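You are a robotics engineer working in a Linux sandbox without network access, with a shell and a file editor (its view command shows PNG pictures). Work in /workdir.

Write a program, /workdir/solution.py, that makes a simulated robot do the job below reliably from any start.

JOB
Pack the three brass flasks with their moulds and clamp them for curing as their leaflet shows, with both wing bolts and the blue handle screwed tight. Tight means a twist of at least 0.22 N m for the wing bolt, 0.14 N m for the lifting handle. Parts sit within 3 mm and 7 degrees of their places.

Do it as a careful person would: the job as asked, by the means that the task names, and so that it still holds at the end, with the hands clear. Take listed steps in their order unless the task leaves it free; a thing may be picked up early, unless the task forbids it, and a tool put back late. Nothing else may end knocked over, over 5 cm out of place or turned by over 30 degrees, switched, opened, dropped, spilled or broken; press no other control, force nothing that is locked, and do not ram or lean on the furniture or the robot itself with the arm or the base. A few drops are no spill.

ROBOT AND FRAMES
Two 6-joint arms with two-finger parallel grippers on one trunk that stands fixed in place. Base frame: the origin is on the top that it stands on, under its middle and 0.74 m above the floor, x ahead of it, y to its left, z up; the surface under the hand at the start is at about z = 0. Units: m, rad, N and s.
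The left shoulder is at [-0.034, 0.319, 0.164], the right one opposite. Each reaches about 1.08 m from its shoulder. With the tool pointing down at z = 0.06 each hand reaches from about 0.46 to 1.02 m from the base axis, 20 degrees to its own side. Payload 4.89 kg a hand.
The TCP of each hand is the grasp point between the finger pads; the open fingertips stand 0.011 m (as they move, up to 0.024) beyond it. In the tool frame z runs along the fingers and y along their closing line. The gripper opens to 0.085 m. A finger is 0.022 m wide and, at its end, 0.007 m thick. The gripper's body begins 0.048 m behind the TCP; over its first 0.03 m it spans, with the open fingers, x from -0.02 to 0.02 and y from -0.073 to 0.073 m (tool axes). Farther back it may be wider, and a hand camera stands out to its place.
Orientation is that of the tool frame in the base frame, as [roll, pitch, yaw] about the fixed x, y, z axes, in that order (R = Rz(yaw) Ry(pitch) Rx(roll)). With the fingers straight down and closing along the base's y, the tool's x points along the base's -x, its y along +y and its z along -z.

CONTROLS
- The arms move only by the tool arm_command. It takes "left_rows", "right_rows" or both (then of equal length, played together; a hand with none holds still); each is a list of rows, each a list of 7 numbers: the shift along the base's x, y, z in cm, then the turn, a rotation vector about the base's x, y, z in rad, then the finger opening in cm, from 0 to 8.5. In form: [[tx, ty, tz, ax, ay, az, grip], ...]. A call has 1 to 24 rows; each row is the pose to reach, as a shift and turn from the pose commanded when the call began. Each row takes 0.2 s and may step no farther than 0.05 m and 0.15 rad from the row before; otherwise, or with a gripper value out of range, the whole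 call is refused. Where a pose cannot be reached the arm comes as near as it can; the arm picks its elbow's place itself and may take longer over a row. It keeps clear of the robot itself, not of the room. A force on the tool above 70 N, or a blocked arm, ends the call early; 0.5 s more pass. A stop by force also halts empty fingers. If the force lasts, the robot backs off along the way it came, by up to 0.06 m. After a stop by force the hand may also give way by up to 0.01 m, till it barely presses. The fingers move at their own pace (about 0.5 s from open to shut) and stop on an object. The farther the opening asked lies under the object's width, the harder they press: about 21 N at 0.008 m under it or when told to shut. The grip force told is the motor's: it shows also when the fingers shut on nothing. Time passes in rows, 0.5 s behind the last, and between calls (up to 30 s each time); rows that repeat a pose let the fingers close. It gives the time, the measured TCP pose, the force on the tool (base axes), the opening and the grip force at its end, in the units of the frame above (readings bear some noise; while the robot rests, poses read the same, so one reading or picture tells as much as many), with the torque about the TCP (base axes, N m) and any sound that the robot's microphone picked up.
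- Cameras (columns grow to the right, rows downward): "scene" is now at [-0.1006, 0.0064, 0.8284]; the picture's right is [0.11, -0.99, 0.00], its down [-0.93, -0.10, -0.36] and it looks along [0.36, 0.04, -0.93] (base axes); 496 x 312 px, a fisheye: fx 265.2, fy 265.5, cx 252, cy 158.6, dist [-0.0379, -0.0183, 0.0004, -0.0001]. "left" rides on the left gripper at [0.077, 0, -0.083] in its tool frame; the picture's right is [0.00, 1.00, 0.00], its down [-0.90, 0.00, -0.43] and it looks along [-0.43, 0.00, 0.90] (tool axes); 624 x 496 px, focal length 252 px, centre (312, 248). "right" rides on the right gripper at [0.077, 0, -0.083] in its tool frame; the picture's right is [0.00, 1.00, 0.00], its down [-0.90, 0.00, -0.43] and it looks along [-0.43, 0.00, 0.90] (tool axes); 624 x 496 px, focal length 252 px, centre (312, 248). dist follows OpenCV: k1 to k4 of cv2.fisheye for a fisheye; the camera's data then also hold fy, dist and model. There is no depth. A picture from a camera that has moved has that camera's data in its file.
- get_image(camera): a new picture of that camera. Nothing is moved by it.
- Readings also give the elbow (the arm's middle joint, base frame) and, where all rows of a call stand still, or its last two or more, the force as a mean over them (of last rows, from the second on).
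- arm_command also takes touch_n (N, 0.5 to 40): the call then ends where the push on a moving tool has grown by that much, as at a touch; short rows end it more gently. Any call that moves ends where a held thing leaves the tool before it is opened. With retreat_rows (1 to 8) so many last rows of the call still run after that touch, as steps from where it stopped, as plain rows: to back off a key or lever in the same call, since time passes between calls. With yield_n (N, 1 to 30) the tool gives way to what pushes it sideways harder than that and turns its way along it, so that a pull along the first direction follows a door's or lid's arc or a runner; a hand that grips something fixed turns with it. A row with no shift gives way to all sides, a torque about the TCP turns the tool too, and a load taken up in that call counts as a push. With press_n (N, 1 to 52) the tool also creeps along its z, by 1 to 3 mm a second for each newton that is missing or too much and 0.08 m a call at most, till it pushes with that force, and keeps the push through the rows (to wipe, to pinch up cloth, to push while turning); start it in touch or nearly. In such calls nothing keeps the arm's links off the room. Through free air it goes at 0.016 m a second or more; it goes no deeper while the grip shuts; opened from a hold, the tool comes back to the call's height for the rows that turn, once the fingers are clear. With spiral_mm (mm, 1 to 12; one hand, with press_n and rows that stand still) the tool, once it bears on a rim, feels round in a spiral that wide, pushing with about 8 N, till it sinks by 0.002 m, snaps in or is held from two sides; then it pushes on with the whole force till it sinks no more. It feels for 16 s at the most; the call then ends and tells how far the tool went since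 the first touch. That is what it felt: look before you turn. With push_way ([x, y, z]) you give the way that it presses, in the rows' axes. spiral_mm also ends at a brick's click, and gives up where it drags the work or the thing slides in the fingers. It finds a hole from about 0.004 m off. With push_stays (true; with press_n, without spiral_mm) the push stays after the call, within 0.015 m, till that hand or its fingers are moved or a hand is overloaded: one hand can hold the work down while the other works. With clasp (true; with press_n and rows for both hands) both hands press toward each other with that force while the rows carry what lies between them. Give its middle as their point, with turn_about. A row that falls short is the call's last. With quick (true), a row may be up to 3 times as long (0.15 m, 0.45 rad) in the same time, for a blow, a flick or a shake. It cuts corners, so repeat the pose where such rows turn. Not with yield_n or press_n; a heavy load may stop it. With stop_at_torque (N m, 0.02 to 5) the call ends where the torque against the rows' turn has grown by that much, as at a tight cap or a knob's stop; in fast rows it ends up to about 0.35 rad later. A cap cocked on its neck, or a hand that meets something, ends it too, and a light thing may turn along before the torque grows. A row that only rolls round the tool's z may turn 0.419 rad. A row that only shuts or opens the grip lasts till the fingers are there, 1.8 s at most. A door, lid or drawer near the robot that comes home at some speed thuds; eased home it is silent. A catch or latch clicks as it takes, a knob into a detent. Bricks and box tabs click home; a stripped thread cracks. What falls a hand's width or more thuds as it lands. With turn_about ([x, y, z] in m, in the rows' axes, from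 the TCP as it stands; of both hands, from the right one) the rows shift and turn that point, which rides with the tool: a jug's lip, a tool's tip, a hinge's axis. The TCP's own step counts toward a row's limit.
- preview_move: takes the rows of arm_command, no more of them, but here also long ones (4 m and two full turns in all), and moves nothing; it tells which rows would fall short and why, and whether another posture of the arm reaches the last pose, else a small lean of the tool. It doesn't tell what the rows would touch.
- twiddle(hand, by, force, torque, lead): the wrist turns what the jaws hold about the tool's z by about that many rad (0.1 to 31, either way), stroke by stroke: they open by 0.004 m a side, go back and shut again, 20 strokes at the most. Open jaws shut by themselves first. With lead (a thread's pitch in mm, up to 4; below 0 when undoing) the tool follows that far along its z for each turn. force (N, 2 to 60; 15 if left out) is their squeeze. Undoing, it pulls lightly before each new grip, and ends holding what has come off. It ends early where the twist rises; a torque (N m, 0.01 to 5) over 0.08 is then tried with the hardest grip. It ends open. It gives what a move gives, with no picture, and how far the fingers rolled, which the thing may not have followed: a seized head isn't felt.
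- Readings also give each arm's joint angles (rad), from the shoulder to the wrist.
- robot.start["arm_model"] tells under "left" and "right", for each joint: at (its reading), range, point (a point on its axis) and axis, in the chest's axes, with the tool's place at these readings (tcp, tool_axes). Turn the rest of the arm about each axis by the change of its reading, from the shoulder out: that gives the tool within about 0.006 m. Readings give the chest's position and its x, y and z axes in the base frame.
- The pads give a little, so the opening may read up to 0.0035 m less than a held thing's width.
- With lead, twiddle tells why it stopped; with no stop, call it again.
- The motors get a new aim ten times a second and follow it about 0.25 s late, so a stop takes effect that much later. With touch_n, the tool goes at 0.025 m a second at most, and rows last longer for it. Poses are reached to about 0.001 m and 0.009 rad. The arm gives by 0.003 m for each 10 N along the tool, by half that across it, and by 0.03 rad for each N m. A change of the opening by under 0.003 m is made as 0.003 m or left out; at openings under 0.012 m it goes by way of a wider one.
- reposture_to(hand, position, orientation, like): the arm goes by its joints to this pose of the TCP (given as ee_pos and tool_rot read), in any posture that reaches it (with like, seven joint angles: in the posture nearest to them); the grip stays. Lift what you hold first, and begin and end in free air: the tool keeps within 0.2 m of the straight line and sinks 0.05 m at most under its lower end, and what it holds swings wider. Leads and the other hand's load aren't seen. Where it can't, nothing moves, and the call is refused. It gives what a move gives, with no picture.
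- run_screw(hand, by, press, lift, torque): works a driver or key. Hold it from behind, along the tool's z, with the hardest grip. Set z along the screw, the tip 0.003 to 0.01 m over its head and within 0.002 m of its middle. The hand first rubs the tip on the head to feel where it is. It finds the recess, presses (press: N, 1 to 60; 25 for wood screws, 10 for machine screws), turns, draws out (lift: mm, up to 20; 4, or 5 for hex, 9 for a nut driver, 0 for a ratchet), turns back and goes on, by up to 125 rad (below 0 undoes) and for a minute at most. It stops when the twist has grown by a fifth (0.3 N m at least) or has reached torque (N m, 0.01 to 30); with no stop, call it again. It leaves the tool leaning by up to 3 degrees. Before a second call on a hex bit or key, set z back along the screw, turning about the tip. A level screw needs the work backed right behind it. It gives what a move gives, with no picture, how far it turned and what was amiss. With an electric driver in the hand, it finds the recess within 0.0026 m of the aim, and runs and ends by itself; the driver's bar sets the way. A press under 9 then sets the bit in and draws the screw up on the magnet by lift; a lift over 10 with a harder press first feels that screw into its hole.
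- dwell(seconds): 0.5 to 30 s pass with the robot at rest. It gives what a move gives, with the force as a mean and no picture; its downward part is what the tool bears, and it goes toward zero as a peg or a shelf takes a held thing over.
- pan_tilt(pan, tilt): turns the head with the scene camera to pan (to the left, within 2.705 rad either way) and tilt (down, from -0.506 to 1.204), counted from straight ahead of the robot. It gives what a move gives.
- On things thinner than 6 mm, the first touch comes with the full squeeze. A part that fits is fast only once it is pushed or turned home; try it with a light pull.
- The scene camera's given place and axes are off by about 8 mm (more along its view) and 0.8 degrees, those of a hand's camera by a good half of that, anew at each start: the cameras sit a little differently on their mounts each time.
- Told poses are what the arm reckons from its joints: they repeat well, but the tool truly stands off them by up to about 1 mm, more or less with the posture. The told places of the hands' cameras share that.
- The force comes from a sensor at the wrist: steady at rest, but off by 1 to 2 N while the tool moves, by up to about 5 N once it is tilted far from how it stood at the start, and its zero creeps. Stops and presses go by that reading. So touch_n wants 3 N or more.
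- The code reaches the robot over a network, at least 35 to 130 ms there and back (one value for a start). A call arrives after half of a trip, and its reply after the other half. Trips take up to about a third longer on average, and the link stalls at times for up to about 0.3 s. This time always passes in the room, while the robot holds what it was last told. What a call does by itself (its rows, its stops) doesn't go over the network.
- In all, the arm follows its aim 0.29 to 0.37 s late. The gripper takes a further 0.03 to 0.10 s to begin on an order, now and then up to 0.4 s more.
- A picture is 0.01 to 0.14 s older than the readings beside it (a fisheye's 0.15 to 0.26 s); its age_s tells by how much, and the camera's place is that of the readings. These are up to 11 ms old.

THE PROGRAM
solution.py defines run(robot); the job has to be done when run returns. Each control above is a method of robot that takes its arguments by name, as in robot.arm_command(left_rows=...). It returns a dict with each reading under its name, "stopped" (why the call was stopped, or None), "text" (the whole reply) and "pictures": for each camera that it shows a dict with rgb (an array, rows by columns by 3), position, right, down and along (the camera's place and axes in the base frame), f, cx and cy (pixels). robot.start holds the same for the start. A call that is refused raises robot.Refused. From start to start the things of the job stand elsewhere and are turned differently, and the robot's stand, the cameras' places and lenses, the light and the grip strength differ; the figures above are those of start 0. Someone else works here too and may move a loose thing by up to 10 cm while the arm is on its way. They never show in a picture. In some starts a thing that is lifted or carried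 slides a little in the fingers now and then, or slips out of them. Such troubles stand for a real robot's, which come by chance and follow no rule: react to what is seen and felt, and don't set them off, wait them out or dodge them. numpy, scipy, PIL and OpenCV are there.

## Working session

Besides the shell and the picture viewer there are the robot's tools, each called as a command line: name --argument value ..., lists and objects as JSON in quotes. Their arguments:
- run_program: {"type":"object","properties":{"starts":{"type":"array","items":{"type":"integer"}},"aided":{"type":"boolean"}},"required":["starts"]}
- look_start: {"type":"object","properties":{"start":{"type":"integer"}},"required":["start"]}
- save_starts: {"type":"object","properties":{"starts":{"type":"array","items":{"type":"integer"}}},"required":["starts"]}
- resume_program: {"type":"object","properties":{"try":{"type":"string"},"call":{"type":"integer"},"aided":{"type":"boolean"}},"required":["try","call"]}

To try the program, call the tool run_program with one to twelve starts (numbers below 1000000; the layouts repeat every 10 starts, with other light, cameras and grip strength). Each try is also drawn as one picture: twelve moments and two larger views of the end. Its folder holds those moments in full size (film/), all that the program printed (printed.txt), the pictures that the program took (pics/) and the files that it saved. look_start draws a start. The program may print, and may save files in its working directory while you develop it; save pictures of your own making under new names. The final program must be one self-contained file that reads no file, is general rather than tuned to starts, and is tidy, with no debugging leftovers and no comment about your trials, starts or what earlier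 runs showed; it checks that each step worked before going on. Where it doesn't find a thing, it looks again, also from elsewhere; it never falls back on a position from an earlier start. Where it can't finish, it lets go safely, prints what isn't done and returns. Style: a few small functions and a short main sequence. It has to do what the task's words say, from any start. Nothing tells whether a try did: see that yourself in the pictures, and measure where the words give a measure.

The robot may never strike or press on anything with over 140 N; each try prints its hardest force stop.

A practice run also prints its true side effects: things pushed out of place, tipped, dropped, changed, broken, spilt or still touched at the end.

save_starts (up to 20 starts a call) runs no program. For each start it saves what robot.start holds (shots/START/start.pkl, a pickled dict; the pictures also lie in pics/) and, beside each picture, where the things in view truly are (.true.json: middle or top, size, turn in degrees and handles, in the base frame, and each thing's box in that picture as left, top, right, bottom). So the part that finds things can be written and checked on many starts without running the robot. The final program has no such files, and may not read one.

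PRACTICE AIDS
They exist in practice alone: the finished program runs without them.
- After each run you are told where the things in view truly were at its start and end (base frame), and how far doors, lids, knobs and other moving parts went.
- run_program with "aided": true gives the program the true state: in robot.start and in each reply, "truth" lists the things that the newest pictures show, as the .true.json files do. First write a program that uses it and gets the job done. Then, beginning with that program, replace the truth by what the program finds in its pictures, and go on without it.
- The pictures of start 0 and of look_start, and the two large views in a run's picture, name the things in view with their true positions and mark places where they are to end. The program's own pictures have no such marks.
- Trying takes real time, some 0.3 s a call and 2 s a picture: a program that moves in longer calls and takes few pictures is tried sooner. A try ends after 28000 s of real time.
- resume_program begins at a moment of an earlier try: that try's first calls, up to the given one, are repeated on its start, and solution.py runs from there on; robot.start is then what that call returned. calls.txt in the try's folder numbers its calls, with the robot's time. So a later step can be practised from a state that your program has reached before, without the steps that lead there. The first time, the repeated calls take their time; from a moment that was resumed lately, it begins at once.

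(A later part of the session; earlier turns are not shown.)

View /workdir/tmp/a.png

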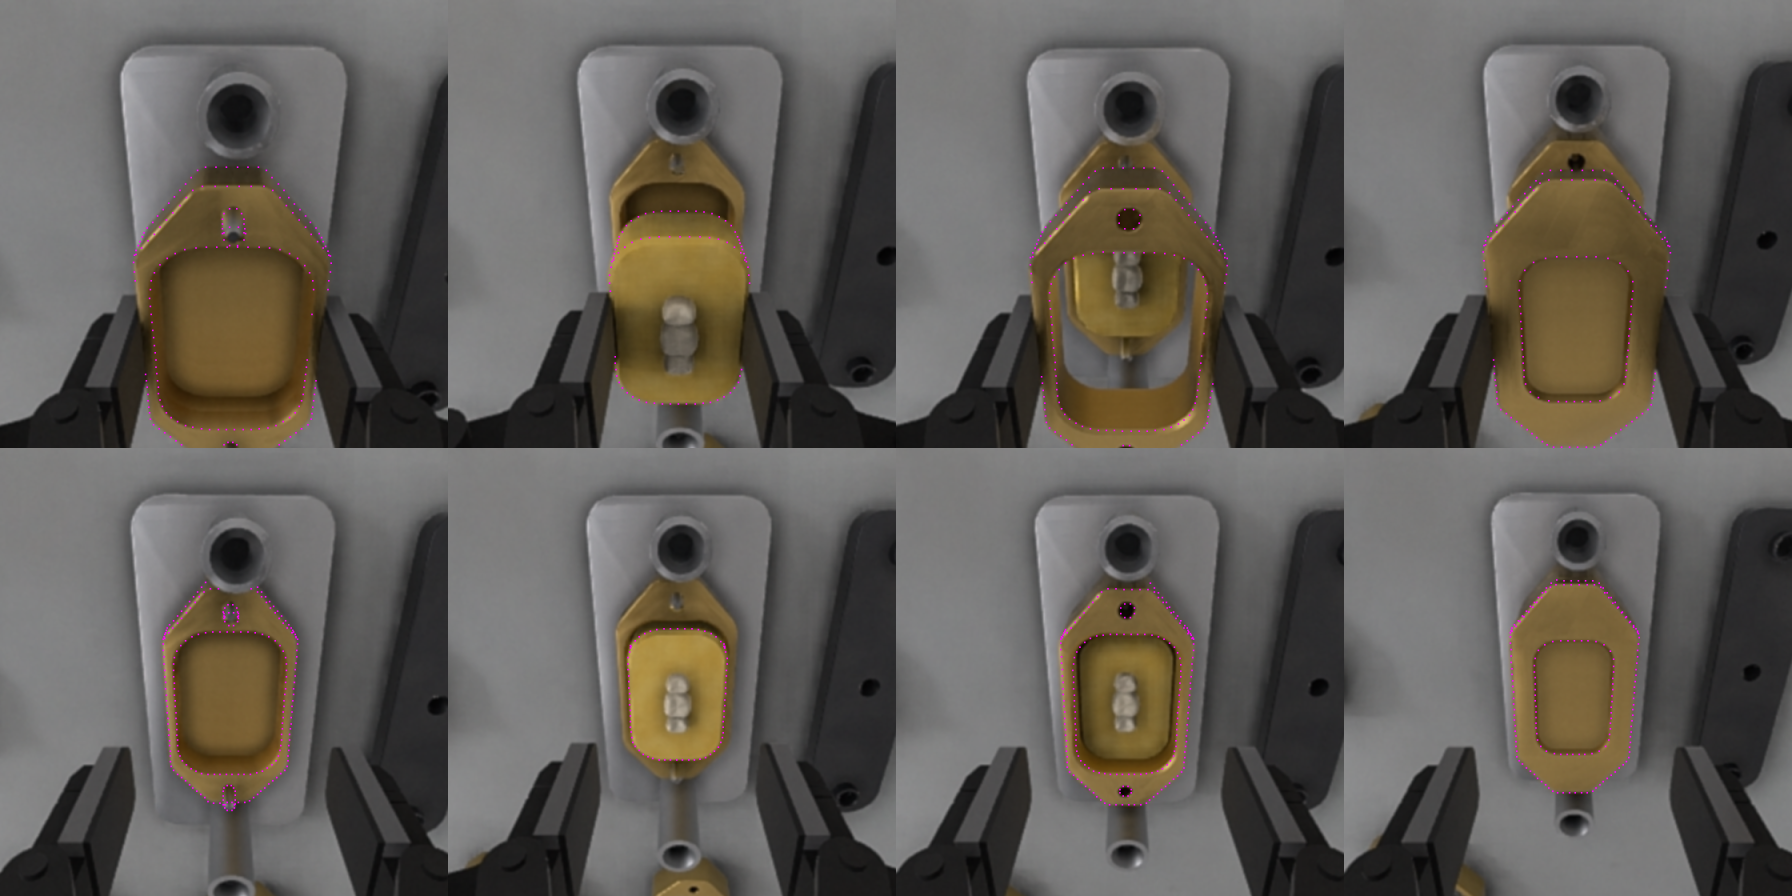

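```bash
cd /workdir; ls -la . dev dev/tmp runs | head -120; cat dev/p1_geometry.py
```

```text
.:
total 48
drwxr-xr-x  8 agent agent  4096 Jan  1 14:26 .
drwxr-xr-x 22 root  root   4096 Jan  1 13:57 ..
drwxr-xr-x  2 agent agent  4096 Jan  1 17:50 dev
drwxr-xr-x  2 agent agent  4096 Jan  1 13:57 pics
drwxr-xr-x 21 agent agent  4096 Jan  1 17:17 runs
drwxr-xr-x 12 agent agent  4096 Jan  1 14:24 shots
-rw-r--r--  1 agent agent 12368 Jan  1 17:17 solution.py
drwxr-xr-x  3 agent agent  4096 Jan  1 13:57 start0
drwxr-xr-x  2 agent agent  4096 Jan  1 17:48 tmp

dev:
total 164
drwxr-xr-x 2 agent agent  4096 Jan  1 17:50 .
drwxr-xr-x 8 agent agent  4096 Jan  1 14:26 ..
-rw-r--r-- 1 agent agent  5859 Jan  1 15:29 ba.py
-rw-r--r-- 1 agent agent  2690 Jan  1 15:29 ba2.py
-rw-r--r-- 1 agent agent   699 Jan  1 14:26 e1.py
-rw-r--r-- 1 agent agent  1599 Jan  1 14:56 e2.py
-rw-r--r-- 1 agent agent   900 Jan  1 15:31 e3.py
-rw-r--r-- 1 agent agent  2766 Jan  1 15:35 e4.py
-rw-r--r-- 1 agent agent  4068 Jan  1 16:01 e5.py
-rw-r--r-- 1 agent agent  1851 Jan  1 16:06 e6.py
-rw-r--r-- 1 agent agent  1681 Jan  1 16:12 e7.py
-rw-r--r-- 1 agent agent  1810 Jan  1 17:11 e8.py
-rw-r--r-- 1 agent agent  3615 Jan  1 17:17 e9.py
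-rw-r--r-- 1 agent agent   884 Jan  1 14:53 kin.py
-rw-r--r-- 1 agent agent  1556 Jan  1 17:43 lib.py
-rw-r--r-- 1 agent agent  5763 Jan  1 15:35 p1_geometry.py
-rw-r--r-- 1 agent agent  5356 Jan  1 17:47 p2_shapes.py
-rw-r--r-- 1 agent agent 13470 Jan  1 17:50 p3_vision.py
-rw-r--r-- 1 agent agent   301 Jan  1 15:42 q1.py
-rw-r--r-- 1 agent agent  2128 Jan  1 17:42 q2.py
-rw-r--r-- 1 agent agent   853 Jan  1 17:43 t1.py
-rw-r--r-- 1 agent agent  1309 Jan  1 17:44 t2.py
-rw-r--r-- 1 agent agent  1063 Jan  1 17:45 t3.py
-rw-r--r-- 1 agent agent  4567 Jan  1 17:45 t4.py
-rw-r--r-- 1 agent agent   807 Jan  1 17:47 t5.py
-rw-r--r-- 1 agent agent  1529 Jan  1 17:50 t6.py
-rw-r--r-- 1 agent agent  1135 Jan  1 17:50 t7.py
-rw-r--r-- 1 agent agent  1014 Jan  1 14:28 tools.py
-rw-r--r-- 1 agent agent   250 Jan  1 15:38 v1.py
-rw-r--r-- 1 agent agent   460 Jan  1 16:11 v2.py
-rw-r--r-- 1 agent agent  4079 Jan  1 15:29 vis.py
-rw-r--r-- 1 agent agent  2990 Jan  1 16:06 x5.py
-rw-r--r-- 1 agent agent  4441 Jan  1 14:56 xlib.py

runs:
total 84
drwxr-xr-x 21 agent agent 4096 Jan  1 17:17 .
drwxr-xr-x  8 agent agent 4096 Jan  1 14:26 ..
drwxr-xr-x  3 agent agent 4096 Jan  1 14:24 002_start1
drwxr-xr-x  4 agent agent 4096 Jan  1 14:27 003_start0
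drwxr-xr-x  4 agent agent 4096 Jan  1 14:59 004_start0
drwxr-xr-x  4 agent agent 4096 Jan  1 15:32 005_start0
drwxr-xr-x  4 agent agent 4096 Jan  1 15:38 006_start0
drwxr-xr-x  4 agent agent 4096 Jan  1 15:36 006_start1
drwxr-xr-x  4 agent agent 4096 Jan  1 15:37 006_start2
drwxr-xr-x  4 agent agent 4096 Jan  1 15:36 006_start3
drwxr-xr-x  4 agent agent 4096 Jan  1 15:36 006_start4
drwxr-xr-x  4 agent agent 4096 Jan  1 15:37 006_start5
drwxr-xr-x  4 agent agent 4096 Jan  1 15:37 006_start6
drwxr-xr-x  4 agent agent 4096 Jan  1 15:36 006_start7
drwxr-xr-x  4 agent agent 4096 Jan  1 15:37 006_start8
drwxr-xr-x  4 agent agent 4096 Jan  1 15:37 006_start9
drwxr-xr-x  4 agent agent 4096 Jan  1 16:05 007_start0
drwxr-xr-x  4 agent agent 4096 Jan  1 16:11 008_start0
drwxr-xr-x  4 agent agent 4096 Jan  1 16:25 009_start0
drwxr-xr-x  4 agent agent 4096 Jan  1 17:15 010_start0
drwxr-xr-x  4 agent agent 4096 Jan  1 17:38 011_start0
"""Packs three dental flasks and clamps them, as the FLASK CLAMP leaflet shows.

Parts are found and measured by fitting edge models to the hand cameras' pictures; the same
models serve to plan grasps and paths. Poses are 4 x 4 matrices in the base frame, in metres.
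"""
import itertools

import cv2
import numpy as np
from scipy.spatial import cKDTree
from scipy.spatial.transform import Rotation

MM = 0.001
DEG = np.pi / 180
UP = np.array([0.0, 0.0, 1.0])


class Failed(Exception):
    """A step did not work."""


# ---------------------------------------------------------------- geometry

def shift(x=0.0, y=0.0, z=0.0):
    pose = np.eye(4)
    pose[:3, 3] = x, y, z
    return pose


def turn(axis, angle):
    i, j = {"x": (1, 2), "y": (2, 0), "z": (0, 1)}[axis]
    pose = np.eye(4)
    pose[i, i] = pose[j, j] = np.cos(angle)
    pose[j, i], pose[i, j] = np.sin(angle), -np.sin(angle)
    return pose


def twist(step):
    """The pose of a six-vector: a shift and a rotation vector."""
    pose = shift(*step[:3])
    pose[:3, :3] = Rotation.from_rotvec(step[3:6]).as_matrix()
    return pose


def moved(pose, step):
    """The pose shifted, and turned about its own origin, along the base's axes."""
    return shift(*pose[:3, 3]) @ twist(step) @ shift(*-pose[:3, 3]) @ pose


def offset(start, end):
    """The six-vector that moves one pose to another."""
    return np.r_[end[:3, 3] - start[:3, 3], Rotation.from_matrix(end[:3, :3] @ start[:3, :3].T).as_rotvec()]


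def apply(pose, points):
    return points @ pose[:3, :3].T + pose[:3, 3]


def heading(pose):
    return np.arctan2(pose[1, 0], pose[0, 0])


def unit(vectors):
    return vectors / np.maximum(norm(vectors, axis=-1, keepdims=True), 1e-12)


def pointing_down(yaw, tilt=0.0):
    """Tool axes with the camera on the side of yaw and the fingertips tilted away from it."""
    return turn("z", yaw) @ turn("y", tilt) @ turn("x", np.pi)


norm, inv = np.linalg.norm, np.linalg.inv


# ---------------------------------------------------------------- the arms

SHOULDER = np.array([0.06, -0.42, 0.164])
UPPER_ARM, FOREARM, SIDE_OFFSET, WRIST, TOOL = 0.425, 0.392, 0.134, 0.1, 0.242
TOOL_AT_ZERO = np.array([[-1.0, 0, 0, 0], [0, 0, 1, TOOL], [0, 1, 0, 0], [0, 0, 0, 1]])
MIRROR = {"right": np.eye(4), "left": np.diag([1.0, -1, 1, 1])}
JOINT_LOW = np.array([-2.0, -1.5, 0.25, -1.0, 0.5, -2.98])
JOINT_HIGH = np.array([2.0, 1.85, 2.8, 4.6, 2.64, 2.98])


def forward(side, joints):
    """The tool's pose, and spheres (x, y, z, radius) round the arm's links."""
    shoulder = MIRROR[side] @ shift(*SHOULDER) @ turn("z", joints[0]) @ turn("y", joints[1])
    elbow = shoulder @ shift(z=UPPER_ARM) @ turn("y", joints[2])
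    wrist = elbow @ shift(z=FOREARM) @ turn("y", -joints[3])
    tool = wrist @ shift(WRIST, SIDE_OFFSET) @ turn("x", -joints[4]) @ turn("y", joints[5]) @ TOOL_AT_ZERO
    links = [np.c_[apply(frame, balls[:, :3]), balls[:, 3]] for frame, balls in zip((shoulder, elbow, wrist), LINKS)]
    return tool @ MIRROR[side], np.vstack(links)


def inverse(side, pose):
    """The joint angles for a pose of the tool, elbow up; None where it is out of reach."""
    centre = shift(*-SHOULDER) @ MIRROR[side] @ pose @ MIRROR[side] @ inv(TOOL_AT_ZERO)
    radius = norm(centre[:2, 3])
    if radius < SIDE_OFFSET + 0.02:
        return None
    pan = np.arctan2(centre[1, 3], centre[0, 3]) - np.arcsin(SIDE_OFFSET / radius)
    local = turn("z", -pan) @ centre
    pitch = np.arctan2(-local[0, 1], -local[2, 1])
    out, up = local[0, 3] - WRIST * np.cos(pitch), local[2, 3] + WRIST * np.sin(pitch)
    cosine = (out ** 2 + up ** 2 - UPPER_ARM ** 2 - FOREARM ** 2) / (2 * UPPER_ARM * FOREARM)
    bend = np.arccos(np.clip(cosine, -1, 1))
    lift = np.arctan2(out, up) - np.arctan2(FOREARM * np.sin(bend), UPPER_ARM + FOREARM * cosine)
    joints = np.array([pan, lift, bend, lift + bend - pitch, np.arccos(np.clip(local[1, 1], -1, 1)),
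                       np.arctan2(-local[1, 0], local[1, 2])])
    return joints if (joints > JOINT_LOW).all() and (joints < JOINT_HIGH).all() else None


def beads(start, end, count):
    """Spheres in a row, from and to (x, y, z, radius) in mm."""
    return np.linspace(start, end, count) * MM


LINKS = [np.vstack([beads((0, 40, 0, 62), (0, 150, 0, 62), 4), beads((0, 138, 50, 50), (0, 138, 400, 50), 8)]),
         np.vstack([beads((0, 10, 0, 60), (0, 150, 0, 60), 4), beads((0, 7, 50, 42), (0, 7, 390, 42), 9)]),
         np.vstack([beads((0, -15, 0, 42), (0, 130, 0, 42), 5), beads((-20, 134, 0, 42), (110, 134, 0, 42), 5)])]


def fingertip(opening):
    """How far the fingertips stand beyond the TCP."""
    return np.sqrt(0.0575 ** 2 - (opening / 2 - 0.0056) ** 2) - 0.033


def hand_spheres(opening):
    """Spheres round the fingers, their links, the gripper's body and the camera, in the tool frame."""
    gap, tip = opening / 2 / MM, fingertip(opening) / MM
    knuckle, elbow = (gap + 25, tip - 51), (55 + min(gap, 25) * 0.3, -60 - gap * 0.55)
    rows = [beads((0, 0, -118, 40), (0, 0, -260, 42), 7), beads((0, -22, -72, 21), (0, 22, -72, 21), 3),
            beads((81, -5, -97, 22), (81, 5, -97, 22), 2), beads((45, 0, -118, 9), (62, 0, -110, 9), 2),
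            beads((-42, 0, -92, 19), (-42, 0, -110, 19), 2)]
    for s in (-1, 1):
        rows += [beads((x, s * (gap + 3.5), tip - 3, 3.5), (x, s * (gap + 3.5), tip - 36, 3.5), 6) for x in (-8, 0, 8)]
        for x in (-1, 1):
            rows += [beads((7 * x, s * (gap + 9), tip - 12, 4.5), (9 * x, s * (gap + 10), tip - 44, 6), 5),
                     beads((11 * x, s * knuckle[0], knuckle[1], 8), (11 * x, s * elbow[0], elbow[1], 8), 5),
                     beads((12 * x, s * (gap + 7), tip - 50, 8), (12 * x, s * 13, -78, 8), 4)]
    return np.vstack(rows)ls: cannot access 'dev/tmp': No such file or directory
```

```bash
cd /workdir; cat dev/p2_shapes.py; cat dev/p3_vision.py
```

```text
# ---------------------------------------------------------------- the parts, in mm

def rounded(a, b, r):
    angles = np.concatenate([np.linspace(k, k + 1, 5) for k in range(4)]) * np.pi / 2
    corners = np.repeat([[1, 1], [-1, 1], [-1, -1], [1, -1]], 5, axis=0) * [a - r, b - r]
    return corners + r * np.c_[np.cos(angles), np.sin(angles)]


def circle(r, x=0.0, count=20):
    angles = np.arange(count) * 2 * np.pi / count
    return np.c_[x + r * np.cos(angles), r * np.sin(angles)]


def prism(outline, low, high=None, axes=(0, 1, 2)):
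    """The two end faces of an extruded outline; with one height, the rim of a hole or a pocket."""
    return np.array([np.c_[outline, np.full(len(outline), z)][:, axes] for z in (low, high) if z is not None]) * MM


def planes_of(faces):
    """Twenty side planes and two end planes (normal, -distance) of a convex prism."""
    low, high = faces
    axis = unit(high[0] - low[0])
    sides = unit(np.cross(np.roll(low, -1, axis=0) - low, axis))
    sides *= np.sign(((low - low.mean(0)) * sides).sum())
    pick = np.arange(20) % len(low)
    normals, corners = np.vstack([sides[pick], -axis, axis]), np.vstack([low[pick], low[0], high[0]])
    return np.c_[normals, -(normals * corners).sum(1)]


def edges_of(faces):
    """Rows of: point, tangent, the normals of the two faces that meet there, 1 if it shows only as an outline."""
    first, ahead = faces[0], np.roll(faces, -1, axis=1)
    if len(faces) == 1:
        lines = [(first, ahead[0], UP, UP, 0)]
    else:
        normals = planes_of(faces)[:, :3]
        sides = normals[:len(first)]
        lines = [(first, ahead[0], sides, normals[20], 0), (faces[1], ahead[1], sides, normals[21], 0),
                 (first, faces[1], sides, np.roll(sides, 1, axis=0), 1)]
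    rows = []
    for *vectors, smooth in lines:
        for start, end, one, other in zip(*np.broadcast_arrays(*vectors)):
            count = max(1, round(norm(end - start) / 0.0025))
            rows += [np.r_[start + (k + 0.5) / count * (end - start), unit(end - start), one, other, smooth]
                     for k in range(count)]
    return np.array(rows)


class Kind:
    """A sort of part: its shape and colour, its width between the jaws and how low the fingertips may go."""

    def __init__(self, name, colour, prisms, width=0.0, tip=0.0, hollow=False, is_round=False):
        self.name, self.colour, self.hollow, self.is_round = name, np.array(colour), hollow, is_round
        self.width, self.tip = width * MM, tip * MM
        self.solids = np.array([planes_of(faces) for faces in prisms if len(faces) == 2])
        self.edges = np.vstack([edges_of(faces) for faces in prisms])
        self.points = self.edges[:, :3]


class Thing:
    def __init__(self, kind, pose):
        self.kind, self.pose = kind, pose

    @property
    def solids(self):
        return self.kind.solids @ inv(self.pose)

    @property
    def place(self):
        return self.pose[:3, 3]


OCTAGON = np.array([(45.8, -8.1), (45.8, 8.1), (27.8, 23.9), (-27.8, 23.9),
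                    (-45.8, 8.1), (-45.8, -8.1), (-27.8, -23.9), (27.8, -23.9)])
POCKET = rounded(25.3, 15.2, 8.9)
WING = np.array([(-8.2, 132), (8.2, 132), (21.8, 145), (21.8, 152), (19.6, 154.2), (-19.6, 154.2), (-21.8, 152), (-21.8, 145)])
POSTS, RACK_HOLES, PINS = (-60, 60), (-52.2, 52.2), (-38.5, 38.5)
BRASS, STEEL = (-0.25, 0.8, -0.17), (0.0, 0.0, 0.0)

BASE = Kind("base", STEEL, [prism(rounded(73.8, 35.9, 11.7), 0, 14), prism(POCKET, 14)]
            + [prism(circle(9, x), 14, 62.4) for x in POSTS] + [prism(circle(6.6, x), 62.4) for x in POSTS])
LOWER = Kind("lower half", BRASS, [prism(OCTAGON, 3.1, 18.8), prism(rounded(30.8, 20.7, 13.2), 18.8)]
             + [prism(circle(2.4, x, 8), 18.8, 29.3) for x in PINS], width=48, tip=5)
UPPER = Kind("upper half", BRASS, [prism(OCTAGON, 0, 17.9), prism(rounded(29.9, 19.9, 12.5), 17.9)]
             + [prism(circle(2.8, x, 8), 17.9) for x in PINS], width=48, tip=3, hollow=True)
LID = Kind("lid", BRASS, [prism(OCTAGON, 3.8, 12.1), prism(POCKET, 12.1)], width=48, tip=4.2)
MOULDS = [Kind(f"{name} mould", colour, [prism(rounded(29.5, 19.4, 12.8), 0, 19.2)], width=38.5, tip=13)
          for name, colour in (("yellow", (0.0, 0.95, -0.28)), ("blue", (0.0, -0.39, 0.08)), ("pink", (0.15, 0.44, 0.16)))]
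PLATE = Kind("pressure plate", (-0.8, 0.0, 0.0), [prism(rounded(74.5, 18.8, 10.7), 3.2, 14.1), prism(circle(4.4, 0, 12), 14.1)]
             + [prism(circle(5.9, x, 12), 14.1, 20) for x in POSTS] + [prism(circle(4.5, x, 12), 20) for x in POSTS],
             width=38, tip=4.5)
SPRING = Kind("spring", (-0.4, 1.0, 0.45), [prism(circle(10), 0, 25.6), prism(circle(6.8), 25.6)],
              width=20, tip=9, is_round=True)
HANDLE = Kind("handle", (-0.4, -1.1, 0.0), [prism(circle(17), 42, 58), prism(circle(5, 0, 12), 8, 42),
                                            prism(circle(6.5), 7, 8), prism(circle(3.8, 0, 12), 0, 7)],
              width=34, tip=42, is_round=True)
BOLT = Kind("wing bolt", STEEL, [prism(WING, -2.9, 2.9, axes=(2, 0, 1)), prism(circle(6, 0, 12), 132, 145.5),
                                 prism(circle(10.7), 130, 132), prism(circle(3.8, 0, 12), 0, 130)], width=44, tip=142)
RACK = Kind("rack", STEEL, [prism(rounded(70.1, 22.2, 4.3), 0, 33.6)]
            + [prism(circle(4.3, x, 12), 33.6) for x in (0, *RACK_HOLES)])


# ---------------------------------------------------------------- seeing

CAMERA = shift(0.077, 0, -0.083) @ turn("y", -0.4443) @ turn("z", np.pi / 2)

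# How far a pose is trusted before a fit: shifts and turns along the thing's own axes.
UPRIGHT = np.array([0.005, 0.005, 1e-5, 1e-4, 1e-4, 0.1])
LEANING = np.array([0.004, 0.004, 2e-4, 0.02, 0.02, 0.1])
LOOSE = np.array([0.004, 0.004, 0.004, 0.05, 0.05, 0.05])
IN_JAWS = np.array([0.004, 5e-4, 0.003, 0.005, 0.1, 0.005])
MOUNT = np.array([0.008, 0.008, 0.008, 0.015, 0.015, 0.015, 0.001])


class View:
    """A picture of a hand camera. `mount` is its arm's correction: six for the camera, one for the table's height."""

    def __init__(self, picture, mount, opening):
        rgb = np.log(cv2.GaussianBlur(picture["rgb"].astype("f4"), (0, 0), 0.6) + 12)
        red, green, blue = cv2.split(rgb)
        self.colours = np.dstack([(red + green + blue) / 3, (red - blue) * 1.2, (red + blue - 2 * green) * 0.6])
        self.focus, self.centre, self.mount = picture["f"], np.array([picture["cx"], picture["cy"]]), mount
        self.told = shift(*picture["position"])
        self.told[:3, :3] = Rotation.from_matrix(np.c_[picture["right"], picture["down"], picture["along"]]).as_matrix()
        self.clear = np.zeros(red.shape, "u1")
        self.clear[4:-4, 4:-4] = 1
        spheres = hand_spheres(opening)
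        for point, radius in zip(apply(inv(CAMERA @ twist(mount)), spheres[:, :3]), spheres[:, 3]):
            if point[2] > radius + 0.005:
                pixel = np.int32(self.centre + self.focus * point[:2] / point[2])
                cv2.circle(self.clear, pixel.tolist(), int(self.focus * radius / point[2]) + 2, 0, -1)
        plain = self.colours[::4, ::4][self.clear[::4, ::4] > 0]
        self.colours -= np.median(plain, axis=0)

    @property
    def pose(self):
        return shift(z=self.mount[6]) @ self.told @ twist(self.mount)

    def pixels(self, points):
        local = apply(inv(self.pose), points)
        return (self.centre + self.focus * local[..., :2] / np.maximum(local[..., 2:], 1e-3)).astype("f4")

    def shows(self, points):
        return cv2.remap(self.clear, np.atleast_2d(self.pixels(points))[None], None, cv2.INTER_NEAREST)[0] > 0


def hidden(solids, points, eye, skin):
    """Which points have a solid, thinned by skin, between them and the eye."""
    near = solids[..., :3] @ points.T + solids[..., 3:] + skin
    far = (solids[..., :3] @ eye + solids[..., 3] + skin)[..., None]
    crossing = near / np.where(near == far, 1e-12, near - far)
    enter = np.where(near > 0, np.where(far > 0, 2, crossing), 0).max(1)
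    leave = np.where(far > 0, np.where(near > 0, -1, crossing), 1).min(1)
    return (enter < leave).any(0)


def visible_edges(view, thing, scene):
    """The indices of the thing's edge points that the view should show."""
    edges, eye = thing.kind.edges, view.pose[:3, 3]
    own_eye = apply(inv(thing.pose), eye)
    facing = [((own_eye - edges[:, :3]) * edges[:, k:k + 3]).sum(1) > 0 for k in (6, 9)]
    points = apply(thing.pose, edges[:, :3])
    index = np.flatnonzero(np.where(edges[:, 12] > 0, facing[0] ^ facing[1], facing[0] | facing[1]) & view.shows(points))
    index = index[~hidden(thing.kind.solids, edges[index, :3], own_eye, 3e-4)]
    ray = unit(eye - points.mean(0))
    for other in scene:
        if other is not thing and len(index) and norm(np.cross(other.place - points.mean(0), ray)) < 0.16:
            index = index[~hidden(other.solids, points[index], eye, 2e-4)]
    return index


def match_edges(view, points, tangents, reach):
    """Looks across each edge for a step in colour; gives the normals, the steps' offsets and their strengths."""
    pixels = view.pixels(points)
    along = unit(view.pixels(points + tangents * MM) - pixels)
    across = along[:, ::-1] * [1, -1]
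    steps = np.arange(-reach - 1, reach + 1.01, 0.5)
    grid = pixels[:, None, None] + steps[:, None, None] * across[:, None, None] \
        + np.array([[-1.5], [0], [1.5]]) * along[:, None, None]
    samples = cv2.remap(view.colours, grid.reshape(len(points), -1, 2).astype("f4"), None, cv2.INTER_CUBIC,
                        borderMode=cv2.BORDER_REPLICATE).reshape(len(points), -1, 3, 3).mean(2)
    slope = norm(samples[:, 2:] - samples[:, :-2], axis=2)
    before, here, after, steps = slope[:, :-2], slope[:, 1:-1], slope[:, 2:], steps[2:-2]
    peaks = here * ((here >= before) & (here > after))
    best = np.arange(len(points)), np.argmax(np.sqrt(peaks) * np.exp(-0.8 * (steps / reach) ** 2), axis=1)
    between = (before - after)[best] / np.minimum((before - 2 * here + after)[best], -1e-6)
    return across, steps[best[1]] + 0.25 * np.clip(between, -1, 1), peaks[best]


def matches(view, thing, index, reach):
    """Offsets (px) and strengths of the picture's edges, and how they change with the thing's pose and the mount."""
    own, camera = thing.kind.edges[index], view.pose
    points = apply(thing.pose, own[:, :3])
    across, offsets, strengths = match_edges(view, points, own[:, 3:6] @ thing.pose[:3, :3].T, reach)
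    local = apply(inv(camera), points)
    in_camera = np.c_[across, -(across * local[:, :2]).sum(1) / local[:, 2]] * view.focus / local[:, 2:]
    in_base = in_camera @ camera[:3, :3].T
    in_thing = in_base @ thing.pose[:3, :3]
    return offsets, strengths, np.c_[in_thing, np.cross(own[:, :3] - thing.kind.points.mean(0), in_thing),
                                     -in_camera, -np.cross(local, in_camera), -in_base[:, 2]]


def fit(views, things, trust, scene=(), reaches=(7, 7, 5, 4, 3, 2, 2), mount=None):
    """Moves the things, and the camera's mount if given, till their edges lie on those in the views."""
    starts, count = [thing.pose for thing in things], 6 * len(things)
    stiffness = np.r_[np.tile(trust, len(things)), MOUNT * (1e-6 if mount is None else 1)] ** -2.0
    state = np.r_[np.zeros(count), np.zeros(7) if mount is None else mount]
    for turn_no, reach in enumerate(reaches):
        if turn_no % 3 == 0:
            seen = [(view, k, visible_edges(view, thing, scene)) for view in views for k, thing in enumerate(things)]
        normal, pull = np.diag(stiffness), -stiffness * state
        for view, k, index in seen:
            if len(index) >= 8:
                offsets, strengths, slopes = matches(view, things[k], index, reach)
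                weights = strengths ** 2 / (strengths ** 2 + 0.05 ** 2) / (1 + (offsets / (0.3 * reach)) ** 2)
                columns = np.r_[6 * k:6 * k + 6, count:count + 7]
                normal[np.ix_(columns, columns)] += slopes.T @ (slopes * weights[:, None])
                pull[columns] += slopes.T @ (weights * offsets)
        state += np.linalg.solve(normal, pull)
        for thing, start, step in zip(things, starts, state[:count].reshape(-1, 6)):
            middle = thing.kind.points.mean(0)
            thing.pose = start @ shift(*middle) @ twist(step) @ shift(*-middle)
        if mount is not None:
            mount[:] = state[count:]


def support(views, thing, scene=()):
    """The share of the thing's edges that the views bear out, 0 to 1; near views count most."""
    found = total = 0.0
    for view in views:
        index = visible_edges(view, thing, scene)
        if len(index) >= 8:
            offsets, strengths, slopes = matches(view, thing, index, 2)
            weights = (slopes[:, :3] ** 2).sum(1)
            found += weights @ (np.minimum(strengths / 0.06, 1) * np.exp(-offsets ** 2))
            total += weights.sum()
    return found / max(total, 1e-9)


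# ---------------------------------------------------------------- finding

CELL = 0.002
TABLE = np.stack(np.meshgrid(np.arange(0.0, 0.68, CELL), np.arange(-0.82, 0.32, CELL), indexing="ij"), axis=-1)


def mosaic(views, height):
    """The views seen from above at a height and blended: colours, and edges as doubled-angle vectors."""
    points = np.dstack([TABLE, np.full(TABLE.shape[:2], height)])
    total, weights = 0.0, 1e-3
    for view in views:
        pixels, rays = view.pixels(points), view.pose[:3, 3] - points
        colours = cv2.remap(view.colours, pixels, None, cv2.INTER_LINEAR)
        dx, dy = (cv2.Sobel(colours, cv2.CV_32F, *order, scale=0.125) for order in ((0, 1), (1, 0)))
        edges = np.dstack([(dx ** 2 - dy ** 2).sum(2), (2 * dx * dy).sum(2)])
        edges /= (dx ** 2 + dy ** 2).sum(2, keepdims=True) + 0.03 ** 2
        weight = cv2.remap(view.clear, pixels, None, cv2.INTER_NEAREST) * (rays[..., 2] / (rays ** 2).sum(2)) ** 6
        total, weights = total + np.dstack([colours, edges]) * weight[..., None], weights + weight
    blend = (total / weights[..., None]).astype("f4")
    return blend[..., :3], cv2.GaussianBlur(blend[..., 3:], (0, 0), 0.9)


def correlate(image, points, values):
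    """For each cell, the mean of image x values at the points around it."""
    cells = np.round(points / CELL).astype(int)
    half = np.abs(cells).max()
    kernel = np.zeros((2 * half + 1, 2 * half + 1), "f4")
    np.add.at(kernel, tuple((cells + half).T), values / len(points))
    return cv2.filter2D(image, -1, kernel, borderType=cv2.BORDER_CONSTANT)


def proposals(views, kind, rest, count):
    """The likeliest poses of a kind that lies as `rest` does, each with how well its colour agrees."""
    edges = kind.edges[(kind.edges[:, 12] == 0) & (np.maximum(kind.edges[:, 6:9] @ rest[2, :3], kind.edges[:, 9:12] @ rest[2, :3]) > 0.5)]
    points, tangents = apply(rest, edges[:, :3]), edges[:, 3:6] @ rest[:3, :3].T
    height = np.median(points[:, 2])
    level = np.abs(points[:, 2] - height) < 0.008
    points, angles = points[level, :2], 2 * np.arctan2(tangents[level, 1], tangents[level, 0])
    colours, steps = mosaic(views, height)
    spread = np.r_[0.4, [0.12 + 0.22 * norm(kind.colour[1:])] * 2]
    alike = np.exp(-0.5 * (((colours - kind.colour) / spread) ** 2).sum(2)).astype("f4")
    scores, tints, yaws = [], [], np.arange(0, np.pi, np.pi if kind.is_round else 10 * DEG)
    for yaw in yaws:
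        turned = points @ turn("z", yaw)[:2, :2].T
        tint = correlate(alike, turned * 0.92, 1.0)
        if not kind.is_round:
            middle = correlate(alike, turned * 0.3, 1.0)
            tint *= 1 - middle if kind.hollow else np.sqrt(np.abs(middle))
        outline = correlate(steps[..., 0].copy(), turned, -np.cos(angles + 2 * yaw)) \
            + correlate(steps[..., 1].copy(), turned, -np.sin(angles + 2 * yaw))
        scores.append(outline * tint)
        tints.append(tint)
    scores = np.array(scores)
    best = scores.max(0)
    peaks = np.argwhere((best == cv2.dilate(best, np.ones((15, 15)))) & (best > 0.02))
    found = []
    for i, j in sorted(peaks, key=lambda cell: -best[tuple(cell)])[:count]:
        k = scores[:, i, j].argmax()
        found.append((Thing(kind, shift(*TABLE[i, j]) @ turn("z", yaws[k] - np.pi) @ rest), tints[k][i, j]))
    return found


IN_RACK = {HANDLE: shift(z=0.027), BOLT: shift(z=0.004)}


def identify(views, kinds, scene=(), least=0.33):
    """Finds things of the listed kinds clear of those in the scene; each place goes to the kind that fits it best."""
    rated = []
    for kind in dict.fromkeys(kinds):
        for thing, tint in proposals(views, kind, IN_RACK.get(kind, np.eye(4)), 7 if kind.colour[1] > 0.7 else 4):
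            fit(views, [thing], UPRIGHT, scene, reaches=(5, 5, 4, 3, 2))
            rated.append((support(views, thing, scene) * min(1.0, tint / 0.45), thing))
    found, wanted = [], list(kinds)
    for score, thing in sorted(rated, key=lambda pair: -pair[0]):
        if score > least and thing.kind in wanted and all(norm((thing.place - other.place)[:2]) > 0.025
                                                          for other in [*scene, *found]):
            found.append(thing)
            wanted.remove(thing.kind)
            thing.score = score
    return found


def best_fit(views, kind, poses, trust, scene):
    """The thing that the views bear out best, fitted from each of the poses, and its support."""
    things = [Thing(kind, pose) for pose in poses]
    for thing in things:
        fit(views, [thing], trust, scene)
    return max(((thing, support(views, thing, scene)) for thing in things), key=lambda pair: pair[1])


def rack_round(views, handle):
    """The grey rack shows poorly from afar, so it is sought round the blue handle that stands in its middle."""
    poses = [shift(*handle.place[:2]) @ turn("z", -yaw) for yaw in np.arange(0, np.pi, 10 * DEG)]
    return best_fit(views, RACK, poses, UPRIGHT * [0.3, 0.3, 1, 1, 1, 1], [handle])


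def boundary(brightness, middle, yaws, least):
    """The nearest long straight edge on the table beyond `least`, as a frame on it with x pointing outward."""
    gaps, along = np.meshgrid(np.arange(least, least + 0.25, CELL), np.arange(-0.14, 0.14, 0.005), indexing="ij")
    frames, steps = [shift(*middle) @ turn("z", yaw) for yaw in yaws], []
    for frame in frames:
        cells = (apply(frame, np.dstack([gaps, along, 0 * gaps]))[..., :2] - TABLE[0, 0]) / CELL
        band = cv2.remap(brightness, cells[..., ::-1].astype("f4"), None, cv2.INTER_LINEAR, borderMode=cv2.BORDER_REPLICATE)
        steps.append(np.abs(np.median(band[2:] - band[:-2], axis=1)))
    strongest = np.max(steps, axis=0)
    peaks = np.flatnonzero((strongest > 0.5 * strongest.max()) & (strongest >= np.roll(strongest, -1)))
    return frames[np.argmax(steps, axis=0)[peaks[0]]] @ shift(x=gaps[peaks[0] + 1, 0])
```

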